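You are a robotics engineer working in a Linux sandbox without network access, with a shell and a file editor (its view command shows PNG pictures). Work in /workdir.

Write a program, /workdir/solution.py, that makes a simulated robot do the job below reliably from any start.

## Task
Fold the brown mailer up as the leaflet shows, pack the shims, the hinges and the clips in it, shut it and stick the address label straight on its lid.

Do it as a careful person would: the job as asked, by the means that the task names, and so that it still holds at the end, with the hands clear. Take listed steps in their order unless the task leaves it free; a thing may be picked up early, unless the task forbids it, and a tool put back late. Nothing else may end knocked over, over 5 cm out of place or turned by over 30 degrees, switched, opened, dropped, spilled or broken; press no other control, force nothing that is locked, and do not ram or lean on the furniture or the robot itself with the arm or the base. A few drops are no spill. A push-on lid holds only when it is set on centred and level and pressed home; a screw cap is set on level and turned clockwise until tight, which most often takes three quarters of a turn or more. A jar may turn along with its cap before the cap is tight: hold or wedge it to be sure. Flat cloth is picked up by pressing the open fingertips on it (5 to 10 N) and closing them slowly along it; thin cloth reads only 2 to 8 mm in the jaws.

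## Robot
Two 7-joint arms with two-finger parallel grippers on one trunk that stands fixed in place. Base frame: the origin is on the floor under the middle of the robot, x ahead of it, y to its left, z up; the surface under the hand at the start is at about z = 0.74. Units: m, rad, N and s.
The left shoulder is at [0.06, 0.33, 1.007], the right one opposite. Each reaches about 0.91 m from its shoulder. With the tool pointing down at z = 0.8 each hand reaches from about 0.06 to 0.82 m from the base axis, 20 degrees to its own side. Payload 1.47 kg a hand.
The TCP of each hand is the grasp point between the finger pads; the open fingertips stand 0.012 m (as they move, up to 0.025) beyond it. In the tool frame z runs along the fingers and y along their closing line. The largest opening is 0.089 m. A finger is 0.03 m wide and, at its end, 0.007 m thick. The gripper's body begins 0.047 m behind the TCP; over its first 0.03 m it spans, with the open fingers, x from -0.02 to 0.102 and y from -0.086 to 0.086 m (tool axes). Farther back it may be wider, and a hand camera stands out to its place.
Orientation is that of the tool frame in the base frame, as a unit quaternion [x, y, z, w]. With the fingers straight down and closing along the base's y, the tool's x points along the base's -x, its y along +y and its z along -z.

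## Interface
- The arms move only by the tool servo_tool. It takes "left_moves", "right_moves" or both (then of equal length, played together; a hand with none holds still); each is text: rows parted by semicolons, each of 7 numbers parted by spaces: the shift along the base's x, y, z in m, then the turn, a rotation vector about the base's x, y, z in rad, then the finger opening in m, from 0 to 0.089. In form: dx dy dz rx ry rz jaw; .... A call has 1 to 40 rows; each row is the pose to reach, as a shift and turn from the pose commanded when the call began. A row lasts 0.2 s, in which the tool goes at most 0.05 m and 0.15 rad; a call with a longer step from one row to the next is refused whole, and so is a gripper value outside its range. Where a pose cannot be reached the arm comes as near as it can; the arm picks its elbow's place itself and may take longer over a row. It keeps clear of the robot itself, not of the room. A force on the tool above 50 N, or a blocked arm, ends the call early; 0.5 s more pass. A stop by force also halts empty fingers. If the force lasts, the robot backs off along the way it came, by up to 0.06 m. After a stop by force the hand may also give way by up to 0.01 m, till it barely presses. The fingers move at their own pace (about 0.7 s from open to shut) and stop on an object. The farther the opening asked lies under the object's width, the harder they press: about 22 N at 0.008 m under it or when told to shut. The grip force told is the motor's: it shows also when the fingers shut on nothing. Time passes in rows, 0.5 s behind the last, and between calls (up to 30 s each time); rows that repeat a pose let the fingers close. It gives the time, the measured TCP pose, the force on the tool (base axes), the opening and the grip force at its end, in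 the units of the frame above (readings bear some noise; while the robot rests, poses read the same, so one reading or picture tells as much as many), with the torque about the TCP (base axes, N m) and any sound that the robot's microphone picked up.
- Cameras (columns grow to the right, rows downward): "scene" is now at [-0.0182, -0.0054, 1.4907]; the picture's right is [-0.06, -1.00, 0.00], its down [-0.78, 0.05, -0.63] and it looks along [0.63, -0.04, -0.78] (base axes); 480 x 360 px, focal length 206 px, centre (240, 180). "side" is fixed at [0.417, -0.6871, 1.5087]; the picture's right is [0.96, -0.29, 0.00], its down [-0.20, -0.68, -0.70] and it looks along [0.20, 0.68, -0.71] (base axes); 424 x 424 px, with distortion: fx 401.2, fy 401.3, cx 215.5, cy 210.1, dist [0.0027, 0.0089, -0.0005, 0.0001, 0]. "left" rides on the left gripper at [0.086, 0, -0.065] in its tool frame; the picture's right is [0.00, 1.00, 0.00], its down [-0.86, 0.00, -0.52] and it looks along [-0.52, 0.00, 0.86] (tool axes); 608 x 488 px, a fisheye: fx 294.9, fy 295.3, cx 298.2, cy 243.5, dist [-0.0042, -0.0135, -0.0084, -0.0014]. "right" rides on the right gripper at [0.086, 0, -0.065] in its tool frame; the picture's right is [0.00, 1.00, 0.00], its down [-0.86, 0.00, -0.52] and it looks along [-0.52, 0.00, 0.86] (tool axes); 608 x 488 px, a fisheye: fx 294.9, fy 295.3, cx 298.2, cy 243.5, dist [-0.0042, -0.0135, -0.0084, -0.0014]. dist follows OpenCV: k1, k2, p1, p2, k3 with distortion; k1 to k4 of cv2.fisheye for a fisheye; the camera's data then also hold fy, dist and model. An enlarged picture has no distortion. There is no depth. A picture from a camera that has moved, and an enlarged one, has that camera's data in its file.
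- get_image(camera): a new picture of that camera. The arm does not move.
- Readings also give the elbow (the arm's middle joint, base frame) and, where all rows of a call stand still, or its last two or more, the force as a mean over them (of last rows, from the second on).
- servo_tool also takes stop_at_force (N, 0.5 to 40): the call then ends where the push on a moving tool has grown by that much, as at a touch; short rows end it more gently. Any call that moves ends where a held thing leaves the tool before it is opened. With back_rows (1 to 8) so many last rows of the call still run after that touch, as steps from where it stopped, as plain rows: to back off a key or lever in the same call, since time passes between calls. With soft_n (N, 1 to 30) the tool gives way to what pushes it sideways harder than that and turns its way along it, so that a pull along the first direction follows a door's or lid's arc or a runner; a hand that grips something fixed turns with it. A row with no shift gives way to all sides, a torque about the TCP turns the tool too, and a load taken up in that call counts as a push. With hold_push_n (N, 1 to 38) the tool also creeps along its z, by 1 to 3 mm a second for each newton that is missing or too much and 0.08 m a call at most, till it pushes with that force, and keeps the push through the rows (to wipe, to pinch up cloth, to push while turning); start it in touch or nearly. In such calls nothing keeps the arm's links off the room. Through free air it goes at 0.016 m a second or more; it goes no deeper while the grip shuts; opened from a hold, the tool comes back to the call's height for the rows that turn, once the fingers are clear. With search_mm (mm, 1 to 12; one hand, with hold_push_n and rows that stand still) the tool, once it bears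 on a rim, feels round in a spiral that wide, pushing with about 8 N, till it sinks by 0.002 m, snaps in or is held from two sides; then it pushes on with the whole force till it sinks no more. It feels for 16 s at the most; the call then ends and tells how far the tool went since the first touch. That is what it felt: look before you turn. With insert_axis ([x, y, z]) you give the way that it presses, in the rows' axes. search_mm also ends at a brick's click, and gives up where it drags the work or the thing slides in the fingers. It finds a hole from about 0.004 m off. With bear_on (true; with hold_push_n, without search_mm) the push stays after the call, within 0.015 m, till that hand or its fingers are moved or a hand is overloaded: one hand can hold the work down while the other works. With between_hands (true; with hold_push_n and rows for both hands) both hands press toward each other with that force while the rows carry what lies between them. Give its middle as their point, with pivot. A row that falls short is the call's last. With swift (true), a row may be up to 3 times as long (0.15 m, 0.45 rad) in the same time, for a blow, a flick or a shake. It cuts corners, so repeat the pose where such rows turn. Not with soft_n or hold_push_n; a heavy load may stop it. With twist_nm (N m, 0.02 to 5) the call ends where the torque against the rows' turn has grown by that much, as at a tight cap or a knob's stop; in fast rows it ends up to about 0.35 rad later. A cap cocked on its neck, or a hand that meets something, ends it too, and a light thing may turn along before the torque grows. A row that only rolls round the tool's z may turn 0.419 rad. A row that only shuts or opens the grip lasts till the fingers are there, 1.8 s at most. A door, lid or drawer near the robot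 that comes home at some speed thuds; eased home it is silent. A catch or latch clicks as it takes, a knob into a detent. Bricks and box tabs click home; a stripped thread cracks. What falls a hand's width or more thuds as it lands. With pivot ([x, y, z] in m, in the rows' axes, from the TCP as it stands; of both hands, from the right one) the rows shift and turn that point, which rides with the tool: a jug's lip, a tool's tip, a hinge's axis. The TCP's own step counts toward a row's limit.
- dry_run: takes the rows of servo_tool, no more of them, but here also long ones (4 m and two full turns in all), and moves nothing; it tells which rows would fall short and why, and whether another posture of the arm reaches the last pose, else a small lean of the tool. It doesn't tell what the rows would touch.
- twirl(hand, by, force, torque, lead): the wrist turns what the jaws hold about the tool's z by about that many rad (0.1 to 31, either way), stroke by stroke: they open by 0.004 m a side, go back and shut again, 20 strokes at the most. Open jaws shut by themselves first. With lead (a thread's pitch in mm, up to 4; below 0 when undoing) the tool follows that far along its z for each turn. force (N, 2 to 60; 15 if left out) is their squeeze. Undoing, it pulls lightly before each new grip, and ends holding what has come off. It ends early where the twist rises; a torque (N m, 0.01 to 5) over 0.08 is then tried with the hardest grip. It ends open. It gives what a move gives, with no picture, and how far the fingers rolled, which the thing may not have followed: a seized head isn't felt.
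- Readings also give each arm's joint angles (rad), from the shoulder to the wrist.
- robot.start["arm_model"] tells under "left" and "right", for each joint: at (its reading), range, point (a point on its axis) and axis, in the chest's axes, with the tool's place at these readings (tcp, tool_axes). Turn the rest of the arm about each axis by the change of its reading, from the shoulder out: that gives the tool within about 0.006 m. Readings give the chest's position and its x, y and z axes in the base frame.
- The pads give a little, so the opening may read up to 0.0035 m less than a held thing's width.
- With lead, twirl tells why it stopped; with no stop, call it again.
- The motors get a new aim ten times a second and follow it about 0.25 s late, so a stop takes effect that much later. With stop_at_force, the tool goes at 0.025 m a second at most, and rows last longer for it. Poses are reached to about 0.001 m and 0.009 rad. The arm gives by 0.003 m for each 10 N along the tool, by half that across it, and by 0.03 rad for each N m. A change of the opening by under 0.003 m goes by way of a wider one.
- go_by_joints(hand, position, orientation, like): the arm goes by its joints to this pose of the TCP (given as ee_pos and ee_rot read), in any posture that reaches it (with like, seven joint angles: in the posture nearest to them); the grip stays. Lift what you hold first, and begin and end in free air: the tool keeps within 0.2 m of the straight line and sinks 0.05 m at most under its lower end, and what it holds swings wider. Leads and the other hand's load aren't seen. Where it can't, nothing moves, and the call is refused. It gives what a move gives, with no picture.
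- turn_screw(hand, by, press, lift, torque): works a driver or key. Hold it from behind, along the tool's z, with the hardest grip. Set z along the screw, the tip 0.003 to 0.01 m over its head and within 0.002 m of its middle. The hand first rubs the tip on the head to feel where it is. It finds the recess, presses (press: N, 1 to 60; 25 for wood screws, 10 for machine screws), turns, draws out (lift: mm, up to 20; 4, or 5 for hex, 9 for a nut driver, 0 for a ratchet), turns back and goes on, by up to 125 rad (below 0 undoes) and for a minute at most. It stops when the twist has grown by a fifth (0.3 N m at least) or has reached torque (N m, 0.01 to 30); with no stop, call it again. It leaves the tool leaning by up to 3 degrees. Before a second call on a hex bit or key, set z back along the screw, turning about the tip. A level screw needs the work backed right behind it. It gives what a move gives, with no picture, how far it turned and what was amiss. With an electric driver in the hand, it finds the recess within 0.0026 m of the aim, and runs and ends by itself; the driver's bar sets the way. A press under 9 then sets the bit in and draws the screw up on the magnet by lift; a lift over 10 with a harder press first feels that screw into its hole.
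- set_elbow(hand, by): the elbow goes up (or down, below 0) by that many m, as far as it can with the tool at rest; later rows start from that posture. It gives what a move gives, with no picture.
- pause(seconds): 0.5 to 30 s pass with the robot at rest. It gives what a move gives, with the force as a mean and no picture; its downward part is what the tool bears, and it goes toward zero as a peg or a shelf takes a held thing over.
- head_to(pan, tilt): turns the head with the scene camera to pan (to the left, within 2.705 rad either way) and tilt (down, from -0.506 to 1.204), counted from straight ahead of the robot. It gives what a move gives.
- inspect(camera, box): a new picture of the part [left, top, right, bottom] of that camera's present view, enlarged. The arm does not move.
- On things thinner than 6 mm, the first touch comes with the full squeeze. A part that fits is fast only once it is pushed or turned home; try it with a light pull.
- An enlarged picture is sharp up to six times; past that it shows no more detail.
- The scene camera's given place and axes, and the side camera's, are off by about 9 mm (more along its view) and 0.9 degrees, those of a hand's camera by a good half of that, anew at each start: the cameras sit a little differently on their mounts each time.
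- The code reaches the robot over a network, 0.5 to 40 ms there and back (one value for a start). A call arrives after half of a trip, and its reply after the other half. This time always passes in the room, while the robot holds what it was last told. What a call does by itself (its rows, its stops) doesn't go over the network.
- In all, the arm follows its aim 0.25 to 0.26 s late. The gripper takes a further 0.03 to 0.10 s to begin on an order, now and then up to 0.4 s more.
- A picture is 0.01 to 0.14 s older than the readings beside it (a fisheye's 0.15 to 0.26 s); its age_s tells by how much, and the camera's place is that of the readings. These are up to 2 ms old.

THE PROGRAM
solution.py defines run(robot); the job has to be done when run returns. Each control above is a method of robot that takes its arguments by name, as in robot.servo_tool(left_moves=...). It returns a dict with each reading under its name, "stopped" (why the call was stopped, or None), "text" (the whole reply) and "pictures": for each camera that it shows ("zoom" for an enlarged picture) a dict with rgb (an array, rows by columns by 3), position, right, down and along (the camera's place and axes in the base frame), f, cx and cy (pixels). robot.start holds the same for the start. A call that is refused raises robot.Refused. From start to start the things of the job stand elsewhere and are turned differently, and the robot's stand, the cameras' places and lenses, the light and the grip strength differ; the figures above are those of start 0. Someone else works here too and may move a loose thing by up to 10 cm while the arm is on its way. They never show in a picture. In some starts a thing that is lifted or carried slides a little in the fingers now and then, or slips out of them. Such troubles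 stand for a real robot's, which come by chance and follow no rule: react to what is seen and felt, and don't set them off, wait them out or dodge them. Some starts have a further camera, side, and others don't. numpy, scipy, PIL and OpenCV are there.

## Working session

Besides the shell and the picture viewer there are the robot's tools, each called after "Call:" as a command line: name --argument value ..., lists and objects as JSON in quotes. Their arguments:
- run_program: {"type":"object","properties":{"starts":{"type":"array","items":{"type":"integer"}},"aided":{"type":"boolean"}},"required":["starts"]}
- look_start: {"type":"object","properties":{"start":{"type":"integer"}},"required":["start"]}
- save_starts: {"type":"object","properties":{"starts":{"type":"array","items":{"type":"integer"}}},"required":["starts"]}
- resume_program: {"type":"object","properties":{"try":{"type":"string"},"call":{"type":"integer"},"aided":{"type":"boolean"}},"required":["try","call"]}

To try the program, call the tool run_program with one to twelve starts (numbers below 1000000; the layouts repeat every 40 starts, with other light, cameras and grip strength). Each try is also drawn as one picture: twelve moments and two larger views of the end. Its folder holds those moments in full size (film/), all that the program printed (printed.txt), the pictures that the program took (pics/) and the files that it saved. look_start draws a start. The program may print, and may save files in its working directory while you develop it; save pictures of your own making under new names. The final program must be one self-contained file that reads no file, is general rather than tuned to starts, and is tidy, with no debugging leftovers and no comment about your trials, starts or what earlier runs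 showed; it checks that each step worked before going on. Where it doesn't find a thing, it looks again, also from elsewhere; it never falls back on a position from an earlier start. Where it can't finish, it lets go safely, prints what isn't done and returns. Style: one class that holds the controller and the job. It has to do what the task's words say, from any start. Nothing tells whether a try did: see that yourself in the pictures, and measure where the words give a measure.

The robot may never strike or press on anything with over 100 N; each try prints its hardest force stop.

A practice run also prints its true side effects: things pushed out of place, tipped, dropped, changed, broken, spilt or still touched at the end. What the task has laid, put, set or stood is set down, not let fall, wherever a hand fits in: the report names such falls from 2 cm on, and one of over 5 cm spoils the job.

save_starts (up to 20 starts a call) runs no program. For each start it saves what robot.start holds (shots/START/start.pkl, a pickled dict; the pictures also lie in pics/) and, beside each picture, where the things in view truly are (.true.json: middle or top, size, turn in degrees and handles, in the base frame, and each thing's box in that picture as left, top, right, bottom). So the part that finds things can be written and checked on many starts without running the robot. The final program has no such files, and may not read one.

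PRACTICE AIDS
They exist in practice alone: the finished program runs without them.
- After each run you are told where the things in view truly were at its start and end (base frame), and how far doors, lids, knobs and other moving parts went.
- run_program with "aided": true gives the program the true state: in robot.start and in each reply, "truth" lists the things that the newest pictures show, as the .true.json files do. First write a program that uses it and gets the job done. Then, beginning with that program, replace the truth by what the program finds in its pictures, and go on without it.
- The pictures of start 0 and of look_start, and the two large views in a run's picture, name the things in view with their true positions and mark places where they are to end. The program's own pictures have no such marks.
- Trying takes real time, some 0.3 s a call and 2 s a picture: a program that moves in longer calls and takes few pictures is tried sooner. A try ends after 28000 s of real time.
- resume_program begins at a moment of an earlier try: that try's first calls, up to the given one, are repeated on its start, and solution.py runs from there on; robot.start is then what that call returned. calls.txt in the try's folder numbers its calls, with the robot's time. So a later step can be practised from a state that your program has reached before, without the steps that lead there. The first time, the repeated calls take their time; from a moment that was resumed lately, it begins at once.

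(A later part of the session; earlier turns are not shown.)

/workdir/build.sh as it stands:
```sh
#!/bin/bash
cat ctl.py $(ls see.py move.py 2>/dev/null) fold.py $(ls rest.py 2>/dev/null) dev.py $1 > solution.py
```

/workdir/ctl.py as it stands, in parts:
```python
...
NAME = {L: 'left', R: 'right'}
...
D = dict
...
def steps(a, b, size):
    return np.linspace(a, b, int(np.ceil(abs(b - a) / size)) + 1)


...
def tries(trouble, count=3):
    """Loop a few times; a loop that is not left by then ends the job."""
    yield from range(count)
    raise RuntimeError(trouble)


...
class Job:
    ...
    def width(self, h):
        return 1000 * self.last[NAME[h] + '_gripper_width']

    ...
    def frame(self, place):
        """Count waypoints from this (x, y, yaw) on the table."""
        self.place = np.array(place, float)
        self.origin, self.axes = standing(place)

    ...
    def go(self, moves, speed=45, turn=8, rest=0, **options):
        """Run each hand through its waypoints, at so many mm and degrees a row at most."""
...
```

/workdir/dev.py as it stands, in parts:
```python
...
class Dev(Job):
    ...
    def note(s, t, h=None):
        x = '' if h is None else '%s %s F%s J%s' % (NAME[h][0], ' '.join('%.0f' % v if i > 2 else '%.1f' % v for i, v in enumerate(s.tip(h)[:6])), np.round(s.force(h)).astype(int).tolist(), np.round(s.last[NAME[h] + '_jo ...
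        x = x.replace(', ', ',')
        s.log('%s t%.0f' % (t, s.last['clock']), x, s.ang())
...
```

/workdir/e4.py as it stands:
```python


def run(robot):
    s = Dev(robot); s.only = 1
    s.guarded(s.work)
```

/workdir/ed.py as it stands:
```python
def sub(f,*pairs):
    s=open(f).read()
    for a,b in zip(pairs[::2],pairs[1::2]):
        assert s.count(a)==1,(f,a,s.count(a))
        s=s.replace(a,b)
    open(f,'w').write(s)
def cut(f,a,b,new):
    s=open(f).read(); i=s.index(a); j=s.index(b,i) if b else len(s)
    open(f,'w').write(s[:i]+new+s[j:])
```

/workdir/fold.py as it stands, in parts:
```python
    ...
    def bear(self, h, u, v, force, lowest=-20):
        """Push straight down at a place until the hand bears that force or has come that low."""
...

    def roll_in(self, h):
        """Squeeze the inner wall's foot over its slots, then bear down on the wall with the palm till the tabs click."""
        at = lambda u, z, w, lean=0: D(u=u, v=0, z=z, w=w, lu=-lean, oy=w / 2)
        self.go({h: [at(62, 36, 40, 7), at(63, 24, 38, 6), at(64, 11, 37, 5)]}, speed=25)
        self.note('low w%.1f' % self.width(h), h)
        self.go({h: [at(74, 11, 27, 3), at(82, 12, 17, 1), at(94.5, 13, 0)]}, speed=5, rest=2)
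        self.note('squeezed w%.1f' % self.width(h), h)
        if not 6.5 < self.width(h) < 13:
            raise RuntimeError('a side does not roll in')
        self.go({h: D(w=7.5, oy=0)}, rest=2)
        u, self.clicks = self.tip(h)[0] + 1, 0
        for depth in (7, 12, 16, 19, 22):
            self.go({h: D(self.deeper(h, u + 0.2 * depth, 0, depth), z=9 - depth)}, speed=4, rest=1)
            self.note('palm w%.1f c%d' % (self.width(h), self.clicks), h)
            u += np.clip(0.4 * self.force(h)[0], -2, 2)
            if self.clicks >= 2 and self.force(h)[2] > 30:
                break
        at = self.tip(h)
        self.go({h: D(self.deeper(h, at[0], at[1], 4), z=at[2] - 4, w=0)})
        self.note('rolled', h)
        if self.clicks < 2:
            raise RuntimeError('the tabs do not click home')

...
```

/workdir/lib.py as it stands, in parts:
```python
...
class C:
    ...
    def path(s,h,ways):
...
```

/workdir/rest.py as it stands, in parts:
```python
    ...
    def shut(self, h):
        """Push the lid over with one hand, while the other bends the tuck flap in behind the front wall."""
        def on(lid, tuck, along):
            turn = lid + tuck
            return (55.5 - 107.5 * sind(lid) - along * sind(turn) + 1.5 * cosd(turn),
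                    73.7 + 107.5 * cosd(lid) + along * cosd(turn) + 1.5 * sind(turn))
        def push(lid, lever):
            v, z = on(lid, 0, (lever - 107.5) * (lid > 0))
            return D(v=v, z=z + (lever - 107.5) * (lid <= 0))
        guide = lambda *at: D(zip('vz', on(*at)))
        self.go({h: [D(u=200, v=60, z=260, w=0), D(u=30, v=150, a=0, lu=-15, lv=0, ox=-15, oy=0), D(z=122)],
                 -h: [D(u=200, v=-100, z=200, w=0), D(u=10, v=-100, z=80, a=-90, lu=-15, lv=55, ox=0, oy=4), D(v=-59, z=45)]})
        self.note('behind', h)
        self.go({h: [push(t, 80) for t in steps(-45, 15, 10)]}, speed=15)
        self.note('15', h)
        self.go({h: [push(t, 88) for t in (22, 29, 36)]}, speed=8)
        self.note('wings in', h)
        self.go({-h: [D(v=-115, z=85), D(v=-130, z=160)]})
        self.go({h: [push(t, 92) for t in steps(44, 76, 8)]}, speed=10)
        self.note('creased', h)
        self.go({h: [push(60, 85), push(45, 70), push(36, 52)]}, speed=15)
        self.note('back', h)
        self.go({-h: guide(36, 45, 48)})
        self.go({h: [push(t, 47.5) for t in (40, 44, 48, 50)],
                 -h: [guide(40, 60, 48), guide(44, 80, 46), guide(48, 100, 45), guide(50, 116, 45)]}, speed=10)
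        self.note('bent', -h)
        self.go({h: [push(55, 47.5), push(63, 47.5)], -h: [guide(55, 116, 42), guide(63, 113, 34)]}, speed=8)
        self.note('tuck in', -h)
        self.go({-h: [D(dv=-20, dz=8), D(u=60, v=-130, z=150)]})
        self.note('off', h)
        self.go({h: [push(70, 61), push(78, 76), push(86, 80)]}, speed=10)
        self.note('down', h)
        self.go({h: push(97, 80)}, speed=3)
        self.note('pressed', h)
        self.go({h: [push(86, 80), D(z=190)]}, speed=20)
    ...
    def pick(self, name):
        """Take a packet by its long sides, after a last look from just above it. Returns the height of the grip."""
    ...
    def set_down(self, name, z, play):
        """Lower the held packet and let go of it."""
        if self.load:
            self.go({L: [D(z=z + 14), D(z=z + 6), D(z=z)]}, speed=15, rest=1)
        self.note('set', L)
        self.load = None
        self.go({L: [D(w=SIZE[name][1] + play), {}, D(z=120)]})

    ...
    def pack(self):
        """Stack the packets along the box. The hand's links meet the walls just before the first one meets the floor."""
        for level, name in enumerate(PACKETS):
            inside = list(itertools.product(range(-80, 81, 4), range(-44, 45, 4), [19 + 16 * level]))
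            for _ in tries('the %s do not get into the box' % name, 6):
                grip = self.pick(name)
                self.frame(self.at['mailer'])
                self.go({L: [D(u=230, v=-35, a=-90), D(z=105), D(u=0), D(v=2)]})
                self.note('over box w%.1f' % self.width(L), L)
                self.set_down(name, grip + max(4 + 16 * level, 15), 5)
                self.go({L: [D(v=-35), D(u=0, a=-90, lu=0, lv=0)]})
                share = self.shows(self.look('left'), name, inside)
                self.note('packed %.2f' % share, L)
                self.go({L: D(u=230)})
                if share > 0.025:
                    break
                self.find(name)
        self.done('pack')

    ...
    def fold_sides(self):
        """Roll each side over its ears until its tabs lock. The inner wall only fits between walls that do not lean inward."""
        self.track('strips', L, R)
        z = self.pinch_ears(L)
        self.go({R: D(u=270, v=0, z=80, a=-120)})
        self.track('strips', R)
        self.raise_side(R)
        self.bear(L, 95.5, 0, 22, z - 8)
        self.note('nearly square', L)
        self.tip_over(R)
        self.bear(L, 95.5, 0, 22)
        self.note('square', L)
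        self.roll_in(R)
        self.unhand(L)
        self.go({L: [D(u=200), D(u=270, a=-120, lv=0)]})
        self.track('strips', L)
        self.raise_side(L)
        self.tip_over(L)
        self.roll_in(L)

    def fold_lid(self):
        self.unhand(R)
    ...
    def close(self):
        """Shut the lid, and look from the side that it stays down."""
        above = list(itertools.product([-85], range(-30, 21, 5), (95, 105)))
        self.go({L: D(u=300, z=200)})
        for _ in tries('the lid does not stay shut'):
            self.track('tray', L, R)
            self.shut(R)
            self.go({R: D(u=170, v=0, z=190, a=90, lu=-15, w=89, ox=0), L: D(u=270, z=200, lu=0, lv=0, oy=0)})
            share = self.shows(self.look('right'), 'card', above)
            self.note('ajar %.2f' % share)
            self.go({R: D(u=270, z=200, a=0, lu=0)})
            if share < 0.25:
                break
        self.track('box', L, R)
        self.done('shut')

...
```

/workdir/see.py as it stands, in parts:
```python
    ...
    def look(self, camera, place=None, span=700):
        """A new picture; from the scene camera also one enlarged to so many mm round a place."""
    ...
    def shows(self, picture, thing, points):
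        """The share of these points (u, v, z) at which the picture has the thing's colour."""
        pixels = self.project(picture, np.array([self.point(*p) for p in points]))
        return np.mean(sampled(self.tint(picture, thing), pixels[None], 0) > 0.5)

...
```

```bash
cd /workdir && for s in 16 37 31; do echo == $s; sed -n '/## close/,$p' runs/080_start$s/log.txt | cut -c1-200 | head -19; done; grep -E "^(pinch|bearing|nearly|square|between|low|squeezed|half)" runs/080_start{12,16,31,37}/log.txt | cut -c10-170; grep '!' runs/080_start16/log.txt | grep -v click
```

```text
== 16
## close call 419
   see tray 0.96 [486, -3, -89] err 1.4 0.2 0.4
behind t658 r 30.2 148.8 123.2 0 -15 0 F[0,-1,0] J[0.3,1.0,0.2] b(0,-0 y-0 t0) tuF=58 li=-36 Rliwi=88
15 t661 r 30.3 37.6 150.5 0 -15 0 F[1,2,0] J[0.3,0.9,0.3] b(0,-0 y-0 t0) li=21 tuF=58 Rliwi=88
wings in t663 r 30.1 6.5 145.9 0 -15 0 F[-1,2,2] J[0.3,0.8,0.3] b(0,-0 y-0 t0) li=37 tuF=58 Rliwi=88 Lliwi=92
creased t667 r 30.6 -32.4 97.4 0 -15 0 F[0,1,2] J[0.4,0.7,0.3] b(1,-2 y-1 t0) li=74 Rliwi=89 tuF=58
back t669 r 30.7 27.6 116.6 0 -15 0 F[0,0,0] J[0.3,0.8,0.2] b(1,-2 y-1 t0) li=38 Rliwi=89 tuF=58 Lliwi=92
bent t674 l 8.3 -39.6 100.1 -90 -15 55 F[0,-2,1] J[-2.1,0.6,1.3] b(6,20 y-5 t0) tuF=86 li=59 Rliwi=89 Lliwi=92
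tuck in t676 l 8.4 -44.7 88.9 -90 -15 55 F[-1,-2,1] J[-2.2,0.6,1.4] b(6,20 y-5 t0) tuF=74 li=70 Rliwi=89
off t677 r 30.0 13.5 96.5 0 -15 0 F[0,0,2] J[0.3,0.7,0.2] b(6,20 y-5 t0) li=69 Rliwi=89 tuF=59
down t679 r 30.1 -23.5 82.6 0 -15 0 F[2,2,4] J[0.4,0.6,0.2] b(6,20 y-5 t0) li=85 tuF=48 Rliwi=89
pressed t681 r 30.0 -23.2 76.0 0 -15 0 F[5,-6,21] J[0.4,0.6,0.2] b(6,20 y-5 t0) li=89 F=88 Rliwi=89
shut t683  b(6,20 y-5 t0) tuF=26 li=50 Rliwi=89 Lliwi=92 F=88
ajar 1.00 t687  b(6,20 y-5 t0) Rliwi=89 tuF=26 li=50 F=88
   see tray 0.95 [508, -8, -94] err 1.1 0.6 -0.6
behind t694 r 30.8 150.5 120.4 -0 -15 -0 F[0,1,0] J[0.3,1.0,0.3] b(2,1 y-0 t0) tuF=26 li=50 Lliwi=92 Rliwi=89
15 t698 r 31.5 36.2 153.8 -0 -15 0 F[0,1,-1] J[0.3,0.9,0.3] b(2,1 y-0 t0) li=50 tuF=26 Lliwi=92 Rliwi=89
wings in t699 r 30.6 4.2 145.3 -0 -15 0 F[0,0,0] J[0.3,0.8,0.3] b(2,1 y-0 t0) li=50 tuF=26 Rliwi=89 Lliwi=92
creased t703 r 30.7 -33.1 97.1 -0 -15 0 F[-1,1,1] J[0.4,0.7,0.3] b(2,1 y-0 t0) li=76 tuF=26 Rliwi=89
== 37
## close call 333
   see tray 0.98 [493, 2, -92] err 2.9 -1.0 -0.6
behind t530 r 32.8 149.2 121.9 0 -15 0 F[0,0,-1] J[0.7,1.1,0.1] b(-0,2 y-0 t0) tuF=58 li=-37 Rliwi=88
15 t533 r 31.6 36.6 151.8 0 -15 0 F[1,1,0] J[0.5,0.9,0.2] b(-0,1 y-0 t0) li=21 tuF=58 Rliwi=88
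wings in t534 r 31.6 3.3 147.2 0 -15 0 F[0,2,0] J[0.5,0.9,0.2] b(-0,1 y-0 t0) li=35 tuF=58 Rliwi=88 Lliwi=88
creased t538 r 30.2 -32.9 97.3 0 -15 -0 F[-1,-1,2] J[0.6,0.7,0.2] b(0,-1 y-1 t0) li=75 Rliwi=89 tuF=58
back t540 r 32.1 25.6 116.4 0 -15 -0 F[0,0,0] J[0.6,0.8,0.1] b(0,-1 y-1 t0) li=38 Rliwi=89 tuF=58 Lliwi=88
bent t544 l 11.6 -39.2 100.6 -90 -15 55 F[0,-2,-1] J[-2.4,0.5,1.5] b(5,19 y-7 t0) tuF=88 li=58 Rliwi=89 Lliwi=89
tuck in t545 l 11.0 -43.9 91.2 -90 -15 55 F[0,-1,0] J[-2.4,0.5,1.5] b(5,19 y-7 t0) tuF=77 li=68 Rliwi=89
off t547 r 31.2 13.7 96.7 0 -15 0 F[1,2,2] J[0.6,0.8,0.1] b(5,19 y-7 t0) li=68 Rliwi=89 tuF=59
down t548 r 30.4 -23.4 80.9 0 -15 0 F[-1,2,2] J[0.6,0.7,0.1] b(6,-4 y-15 t0) li=84 Rliwi=89 tuF=59
pressed t550 r 30.1 -23.3 77.0 0 -16 -0 F[4,-7,23] J[0.6,0.7,0.1] b(6,-4 y-15 t0) li=87 Rliwi=89 tuF=40
shut t552  b(6,-4 y-15 t0) tuF=45 li=49 Rliwi=89 Lliwi=88
ajar 1.00 t556  b(6,-4 y-15 t0) Rliwi=89 li=49 tuF=45
   see tray 0.81 [492, -5, -108] err 3.0 -0.0 0.1
behind t564 r 33.0 151.1 124.9 0 -15 0 F[0,1,0] J[0.7,1.0,0.2] b(1,-2 y-0 t0) tuF=45 li=49 Lliwi=88 Rliwi=89
15 t567 r 31.6 33.7 150.8 0 -15 0 F[0,0,0] J[0.5,0.8,0.4] b(1,-2 y-0 t0) li=49 tuF=45 Lliwi=88 Rliwi=89
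wings in t568 r 30.7 5.6 144.9 0 -15 0 F[0,0,-1] J[0.5,0.8,0.5] b(1,-2 y-0 t0) li=49 tuF=45 Rliwi=89 Lliwi=88
creased t572 r 31.1 -34.2 96.7 0 -15 0 F[0,1,1] J[0.5,0.6,0.5] b(1,-2 y-0 t0) li=75 Rliwi=89 tuF=45
== 31
## close call 331
   see tray 1.00 [519, 89, -82] err 1.1 0.4 0.4
   ! ['right hand out of reach, approached as far as the arm can: r']  ow 11 (row 11: the arm is stretched; short by 0.006 m and 0.035 rad)
   ! ['right hand out of reach, approached as far as the arm can: r']  ow 1 (row 1: the arm is stretched; short by 0.01 m and 0.07 rad)
   ! ['right hand out of reach, approached as far as the arm can: r']  ow 1 (row 1: the arm is stretched; short by 0.01 m and 0.07 rad)
   ! ['right hand out of reach, approached as far as the arm can: r']  ow 1 (row 1: the arm is stretched; short by 0.009 m and 0.07 rad)
   ! ['right hand out of reach, approached as far as the arm can: r']  ow 1 (row 1: the arm is stretched; short by 0.019 m and 0.122 rad)
   ! ['right hand out of reach, approached as far as the arm can: r']  ow 1 (row 1: the arm is stretched; short by 0.018 m and 0.122 rad)
   ! ['right hand out of reach, approached as far as the arm can: r']  ow 1 (row 1: the arm is stretched; short by 0.017 m and 0.105 rad)
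   ! ['right hand out of reach, approached as far as the arm can: r']  ow 1 (row 1: the arm is stretched; short by 0.017 m and 0.105 rad)
   ! ['right hand out of reach, approached as far as the arm can: r']  ow 1 (row 1: the arm is stretched; short by 0.015 m and 0.105 rad)
   ! ['right hand out of reach, approached as far as the arm can: r']  ow 1 (row 1: the arm is stretched; short by 0.016 m and 0.087 rad)
['guarded:1248', 'work:1167', 'f:1272', 'close:1146', 'shut:897', 'go:1222', 'go:224', 'play:270'] RuntimeError('the arm does not get where it should')
FAIL t538 l 73.7 -99.1 119.7 -90 -10 37 F[0,1,0] J[-1.6,0.4,0.4] b(0,-1 y-0 t0) Lto=84 tuF=59 Lin=96 Rliwi=88 Lliwi=89 li=-38
FAIL t538 r 104.3 110.7 257.9 -35 -10 0 F[1,0,0] J[0.7,1.7,-0.4] b(0,-1 y-0 t0) Lto=84 tuF=59 Lin=96 Rliwi=88 Lliwi=89 li=-38
start12/log.txt:pinch 3.3 t358 l 92.9 0.7 20.2 -180 -0 6 F[1,0,1] J[-0.9,0.7,-2.0] b(3,0 y1 t0) F=72 B=73
start12/log.txt:bearing t360 l 96.0 0.7 20.0 -180 -0 7 F[-2,3,11] J[-0.9,0.7,-2.0] b(2,1 y1 t0) LFE=86 LBE=86 F=72 B=73
start12/log.txt:half t378 r 103.2 8.6 130.1 -150 -12 5 F[0,1,1] J[-0.1,0.7,-2.2] b(-2,-2 y-0 t0) Rin=6 Rto=11 Rou=82 F=73
start12/log.txt:nearly square t380 l 97.2 -0.4 11.8 -180 -0 7 F[0,4,11] J[-0.9,0.7,-1.9] b(-2,-2 y-0 t0) Rin=6 Rto=11 Rou=83 F=82 B=82
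start12/log.txt:between t382 r 53.3 0.1 51.7 -180 -10 7 F[-1,-1,1] J[-0.6,0.5,-2.3] b(-2,-4 y-1 t0) Rto=81 Rin=43
start12/log.txt:square t384 l 97.2 -2.3 4.5 -181 0 7 F[7,-2,23] J[-0.9,0.7,-1.9] b(-2,-4 y-1 t0) Rin=38 Rou=87
start12/log.txt:low w37.5 t385 r 62.0 -0.3 10.5 -180 -5 7 F[1,-1,3] J[-0.8,0.5,-2.2] b(-2,-4 y-1 t0) Rin=60 Rto=98
start12/log.txt:squeezed w9.2 t387 r 94.0 0.8 9.9 -180 0 7 F[2,0,1] J[-0.8,0.6,-2.1] b(-1,-3 y-0 t0) Rin=109 Rto=71
start12/log.txt:half t415 l 100.6 9.7 127.7 -150 -12 5 F[0,0,1] J[-0.3,0.6,-2.0] b(2,-1 y1 t0) Lin=8 Lto=16 Lou=81
start12/log.txt:between t418 l 57.5 2.3 52.0 -180 -10 7 F[-1,0,2] J[-0.7,0.5,-2.1] b(2,-1 y1 t0) Lto=98 Lin=27
start12/log.txt:low w37.8 t420 l 65.5 0.9 10.4 -180 -5 7 F[-1,0,0] J[-0.8,0.5,-2.0] b(2,-1 y1 t0) Lin=62 Lto=98
start12/log.txt:squeezed w9.2 t421 l 95.8 -0.2 13.1 -180 0 7 F[1,1,-1] J[-0.8,0.6,-2.0] b(-0,-1 y1 t1) Lin=110 Lto=70
start12/log.txt:squeezed w8.7 t439 r 50.6 50.2 136.8 -90 -72 -0 F[-2,-1,3] J[0.5,0.6,-2.0] b(1,-1 y-0 t0) Rliwi=172 li=-3
start12/log.txt:squeezed w8.8 t461 l 50.2 49.4 134.8 -90 -72 -0 F[0,0,0] J[0.4,0.4,-1.9] b(-0,-2 y-0 t0) Lliwi=172 Rin=93 li=-3 Rliwi=89
start16/log.txt:pinch 3.1 t405 l 94.2 0.4 23.0 -180 0 6 F[0,-1,3] J[-0.9,0.7,-2.0] b(1,0 y0 t0) F=76 B=81
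start16/log.txt:bearing t406 l 94.1 0.4 22.9 -180 0 6 F[-1,-1,10] J[-0.9,0.7,-2.0] b(1,0 y0 t0) F=76 B=81
start16/log.txt:half t425 r 101.7 10.6 130.3 -150 -12 5 F[1,0,0] J[-0.1,0.6,-2.2] b(-3,0 y-1 t0) Rin=6 Rto=16 Rou=81 F=77
start16/log.txt:nearly square t428 l 96.3 -3.1 14.5 -180 0 7 F[1,4,12] J[-0.9,0.7,-2.0] b(-2,-3 y0 t0) Rin=6 Rto=15 F=85 Rou=82
start16/log.txt:between t431 r 57.3 2.4 52.1 -180 -10 7 F[0,-1,3] J[-0.5,0.5,-2.3] b(-2,-4 y0 t0) Rto=97 Rin=28
start16/log.txt:square t432 l 95.6 -3.8 12.7 -180 0 7 F[6,-4,22] J[-0.9,0.7,-2.0] b(-2,-4 y0 t0) Rto=98 Rin=27
start16/log.txt:low w37.6 t434 r 64.8 1.2 10.3 -180 -5 7 F[-1,0,-1] J[-0.8,0.5,-2.1] b(-2,-4 y0 t0) Rin=61 Rto=98
start16/log.txt:squeezed w9.1 t436 r 96.5 -0.2 12.2 -180 0 7 F[1,0,0] J[-0.8,0.6,-2.1] b(1,-4 y-1 t0) Rin=111 Rto=69
start16/log.txt:half t467 l 104.4 9.2 129.1 -150 -12 5 F[0,0,1] J[-0.3,0.6,-2.0] b(2,-1 y-0 t0) Lin=7 Lto=16 Lou=80
start16/log.txt:between t470 l 55.8 -0.1 52.8 -180 -10 7 F[0,0,2] J[-0.6,0.5,-2.2] b(2,-1 y-0 t0) Lto=98 Lin=25
start16/log.txt:low w38.1 t471 l 63.9 1.8 10.5 -180 -5 7 F[0,0,1] J[-0.8,0.5,-2.1] b(2,-1 y-0 t0) Lin=61 Lto=98
start16/log.txt:squeezed w9.3 t472 l 95.9 -0.3 12.0 -180 0 7 F[0,1,1] J[-0.8,0.6,-2.0] b(-1,-2 y-0 t0) Lin=110 Lto=71
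start16/log.txt:squeezed w9.0 t492 r 49.8 46.8 137.8 -90 -72 -0 F[-2,-1,0] J[0.4,0.5,-1.9] b(3,-3 y-0 t0) Rliwi=172 li=-3
start16/log.txt:squeezed w8.3 t516 l 51.0 48.3 137.6 -90 -72 -0 F[0,-2,1] J[0.4,0.5,-1.9] b(-1,-3 y-0 t0) Lliwi=172 Rliwi=88 li=-3
start31/log.txt:pinch 3.1 t331 l 95.6 0.7 19.6 -180 -0 6 F[0,0,0] J[0.4,0.5,-2.9] b(1,0 y0 t0) F=77 B=76
start31/log.txt:bearing t332 l 94.4 1.2 19.4 -180 -0 6 F[1,-4,11] J[0.3,0.5,-2.9] b(-0,1 y-1 t0) F=77 B=76
start31/log.txt:half t350 r 103.6 8.5 128.0 -150 -12 5 F[0,0,1] J[-0.3,0.7,-2.1] b(-2,0 y-0 t0) Rin=6 Rto=18 Rou=80 F=78
start31/log.txt:nearly square t352 l 96.7 -3.6 10.1 -180 -0 7 F[0,4,11] J[0.4,0.4,-2.9] b(-2,-3 y1 t0) Rin=6 Rto=16 Rou=80 B=86
start31/log.txt:between t355 r 55.8 0.9 55.1 -180 -10 7 F[0,0,2] J[-0.6,0.6,-2.3] b(-2,-4 y1 t0) Rto=98 Rin=22
start31/log.txt:square t357 l 95.1 -1.5 6.7 -180 -0 6 F[2,-9,24] J[0.3,0.4,-2.9] b(-1,-2 y-0 t0) Rto=98 Rin=23
start31/log.txt:low w38.1 t358 r 64.0 -0.7 11.7 -180 -5 7 F[-1,1,-1] J[-0.7,0.6,-2.2] b(-1,-2 y-0 t0) Rin=60 Rto=98
start31/log.txt:squeezed w9.0 t359 r 96.6 0.4 13.3 -180 0 7 F[-1,1,0] J[-0.7,0.7,-2.2] b(1,-1 y-0 t0) Rin=111 Rto=69
start31/log.txt:half t390 l 103.6 10.1 128.9 -150 -12 5 F[1,0,0] J[0.2,0.6,-2.5] b(1,0 y1 t0) Lin=6 Lto=17 Lou=80
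start31/log.txt:between t395 l 55.9 -0.7 52.2 -180 -11 7 F[0,-1,2] J[-0.6,0.4,-2.3] b(1,0 y-0 t0) Lto=98 Lin=26
start31/log.txt:low w37.7 t396 l 64.2 -0.5 10.4 -180 -6 7 F[-1,1,1] J[-0.7,0.4,-2.2] b(0,0 y-0 t0) Lin=60 Lto=97
start31/log.txt:squeezed w9.0 t398 l 95.1 -0.5 12.2 -180 0 7 F[1,0,-1] J[-0.7,0.6,-2.1] b(0,0 y-0 t1) Lin=110 Lto=70
start31/log.txt:squeezed w9.0 t415 r 50.4 48.4 137.5 -90 -72 -0 F[-1,0,0] J[0.7,0.8,-2.1] b(2,0 y-0 t0) Lin=96 Rliwi=172 Lto=84
start31/log.txt:squeezed w8.3 t438 l 49.4 48.6 136.3 -90 -72 -0 F[0,-1,0] J[1.2,1.0,-2.4] b(0,-1 y-0 t0) Lliwi=172 Rliwi=89 Lto=84
start37/log.txt:pinch 2.9 t334 l 94.7 0.6 21.2 -180 -0 6 F[1,-1,2] J[-0.9,0.7,-2.1] b(1,-1 y0 t0) F=79 B=75
start37/log.txt:bearing t335 l 93.8 0.7 21.2 -180 -0 6 F[1,-3,13] J[-0.9,0.7,-2.1] b(1,-1 y0 t0) F=79 B=76
start37/log.txt:half t353 r 102.3 9.1 130.3 -150 -12 4 F[1,0,1] J[0.2,0.6,-2.4] b(-3,-2 y-1 t0) Rin=6 Rto=13 Rou=82 F=80 B=76
start37/log.txt:nearly square t355 l 96.4 -2.6 12.8 -180 -0 7 F[1,3,11] J[-0.9,0.7,-2.0] b(-1,-4 y0 t0) Rin=6 Rto=12 F=88 Rou=83 B=85
start37/log.txt:between t358 r 56.1 1.8 51.2 -180 -10 7 F[0,1,3] J[-0.4,0.4,-2.3] b(-1,-6 y0 t0) Rto=96 Rin=30
start37/log.txt:square t360 l 95.3 -3.4 9.1 -180 -0 6 F[4,-10,23] J[-0.9,0.7,-2.0] b(-1,-6 y-1 t0) Rto=98 Rin=27
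start37/log.txt:low w37.9 t361 r 64.1 0.9 10.4 -180 -5 7 F[0,-1,2] J[-0.7,0.5,-2.1] b(-1,-5 y-1 t0) Rin=60 Rto=98
start37/log.txt:squeezed w9.1 t363 r 96.9 1.9 11.9 -180 0 7 F[0,1,1] J[-0.8,0.6,-2.0] b(2,-3 y-1 t0) Rin=111 Rto=70
start37/log.txt:half t393 l 105.9 9.2 128.3 -150 -12 5 F[0,0,1] J[-0.4,0.7,-2.1] b(2,-3 y0 t0) Lin=6 Lto=16 Lou=80
start37/log.txt:between t395 l 55.0 1.1 52.0 -180 -10 7 F[-2,0,1] J[-0.7,0.5,-2.2] b(1,-3 y0 t0) Lto=98 Lin=25
start37/log.txt:low w37.9 t397 l 63.7 -2.2 10.5 -180 -5 7 F[-1,1,0] J[-0.9,0.6,-2.1] b(1,-3 y0 t0) Lin=60 Lto=98
start37/log.txt:squeezed w9.6 t399 l 94.5 0.7 12.1 -180 0 7 F[2,-1,-1] J[-0.8,0.6,-2.1] b(-0,-1 y0 t1) Lin=109 Lto=71
start37/log.txt:squeezed w8.9 t417 r 50.1 48.3 139.6 -90 -72 -0 F[-1,0,0] J[0.3,0.4,-1.9] b(1,-1 y0 t1) Rliwi=172
start37/log.txt:squeezed w8.3 t439 l 52.9 47.8 136.9 -90 -72 -0 F[-2,-1,0] J[0.5,0.6,-2.0] b(-1,-2 y0 t0) Lliwi=172 Rliwi=88
   ! [] stopped in row 33 (right hand): the force on the tool passed its limit 
   ! [] stopped in row 4 (right hand): the held thing left the tool; the comma 
   ! [] stopped in row 4 (left hand): the held thing left the tool; the comman 
   ! [] stopped in row 9 (left hand): the held thing left the tool; the comman 
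   ! [] stopped in row 8 (left hand): the held thing left the tool; the comman 
```

```bash
cd /workdir && cat > tmp/ed81.py <<'EOF'
import sys; sys.path.insert(0,'.')
from ed import *
cut('fold.py','    def roll_in(','        u, self.clicks =','''    def roll_in(self, h):
        """Squeeze the inner wall's foot over its slots. Where its tabs stick on the floor, rock the hand to drag it up."""
        at = lambda u, z, w, lean=0: D(u=u, v=0, z=z, w=w, lu=-lean, oy=w / 2)
        self.go({h: [at(62, 36, 40, 7), at(63, 24, 38, 6), at(64, 11, 37, 5)]}, speed=25)
        self.note('low w%.1f' % self.width(h), h)
        for _ in tries('a side does not roll in', 4):
            self.go({h: [at(74, 11, 27, 3), at(82, 12, 17, 1), at(94.5, 13, 0)]}, speed=5, rest=2)
            self.note('squeezed w%.1f' % self.width(h), h)
            if self.width(h) > 13:
                self.go({h: [at(92, 16, 0, 9), at(94.5, 13, 0)]}, turn=3, rest=2)
                self.note('rocked w%.1f' % self.width(h), h)
            if 6.5 < self.width(h) < 13:
                break
            self.go({h: at(64, 11, 37, 5)}, speed=8)
        self.go({h: D(w=7.5, oy=0)}, rest=2)

    def latch(self, h):
        """Bear down on a rolled side with the palm till both tabs click."""
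''')
sub('rest.py','''        self.bear(L, 95.5, 0, 22)
        self.note('square', L)
        self.roll_in(R)
''','''        self.roll_in(R)
        self.bear(L, 95.5, 0, 21)
        self.note('square', L)
        self.latch(R)
''','''        self.roll_in(L)
''','''        self.roll_in(L)
        self.latch(L)
''',
"[D(u=200, v=60, z=260, w=0), D(u=30, v=150, a=0, lu=-15, lv=0, ox=-15, oy=0), D(z=122)]",
"[D(u=230, v=60, z=160, w=0), D(u=170, v=160, z=122, a=0, lu=-15, lv=0, ox=-15, oy=0), D(u=30)]",
"[push(t, 92) for t in steps(44, 76, 8)]","[push(t, 92) for t in (42, 48, 54)]",
"[push(60, 85), push(45, 70), push(36, 52)]","[push(42, 80), push(33, 55)]",
'''        self.go({h: [push(t, 47.5) for t in (40, 44, 48, 50)],
                 -h: [guide(40, 60, 48), guide(44, 80, 46), guide(48, 100, 45), guide(50, 116, 45)]}, speed=10)
''','''        self.go({h: [push(t, 47.5) for t in (36, 40, 43, 46)],
                 -h: [guide(37, 60, 48), guide(40, 80, 46), guide(43, 100, 45), guide(46, 118, 45)]}, speed=10)
''',"guide(55, 116, 42)","guide(55, 117, 42)",
'''                self.go({L: [D(u=230, v=-35, a=-90), D(z=105), D(u=0), D(v=2)]})
                self.note('over box w%.1f' % self.width(L), L)
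                self.set_down(name, grip + max(4 + 16 * level, 15), 5)
''','''                self.go({L: [D(u=230, v=-35, a=-90), D(z=105), D(u=25), D(u=0, v=2, z=100), D(z=z + 16)]})
                self.note('in box w%.1f' % self.width(L), L)
                self.set_down(name, z, 5)
''',"                grip = self.pick(name)\n                self.frame(self.at['mailer'])","                z = self.pick(name) + max(4 + 16 * level, 15)\n                self.frame(self.at['mailer'])",
'''            self.shut(R)
            self.go({R: D(u=170, v=0, z=190, a=90, lu=-15, w=89, ox=0), L: D(u=270, z=200, lu=0, lv=0, oy=0)})
            share = self.shows(self.look('right'), 'card', above)
            self.note('ajar %.2f' % share)
            self.go({R: D(u=270, z=200, a=0, lu=0)})
''','''            self.shut(h)
            self.go({h: D(u=170, v=0, z=190, a=90, lu=-15, w=89, ox=0), -h: D(u=270, z=200, lu=0, lv=0, oy=0)})
            share = self.shows(self.look(NAME[h]), 'card', above)
            self.note('ajar %.2f' % share)
            self.go({h: D(u=270, z=200, a=0, lu=0)})
''',"        above = list(itertools.product([-85], range(-30, 21, 5), (95, 105)))\n","        h = L if self.at['mailer'][1] > 30 else R\n        above = list(itertools.product([-85 * h], range(-30, 21, 5), (95, 105)))\n")
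EOF
python3 tmp/ed81.py && ./build.sh e4.py && python3 -c "import solution"; grep -B3 -A3 'passed its limit' runs/080_start16/log.txt | cut -c1-200
```

```text
   see clips 1.00 [635, 365, 61] err 0.2 1.4 -0.3
   see blank 0.63 [491, -114, -4] err 0.1 -0.1 0.4
notch t129 l 155.6 74.8 0.5 0 0 -0 F[0,0,1] J[-0.4,0.6,2.7] b(0,-0 y-0 t0)
   ! [] stopped in row 33 (right hand): the force on the tool passed its limit 
   see blank 0.82 [412, -28, -88] err -0.7 0.0 -0.3
   see shims 1.00 [424, 381, -180] err -0.3 0.9 0.6
   see hinges 1.00 [749, 281, 0] err 0.7 1.6 -0.2
```

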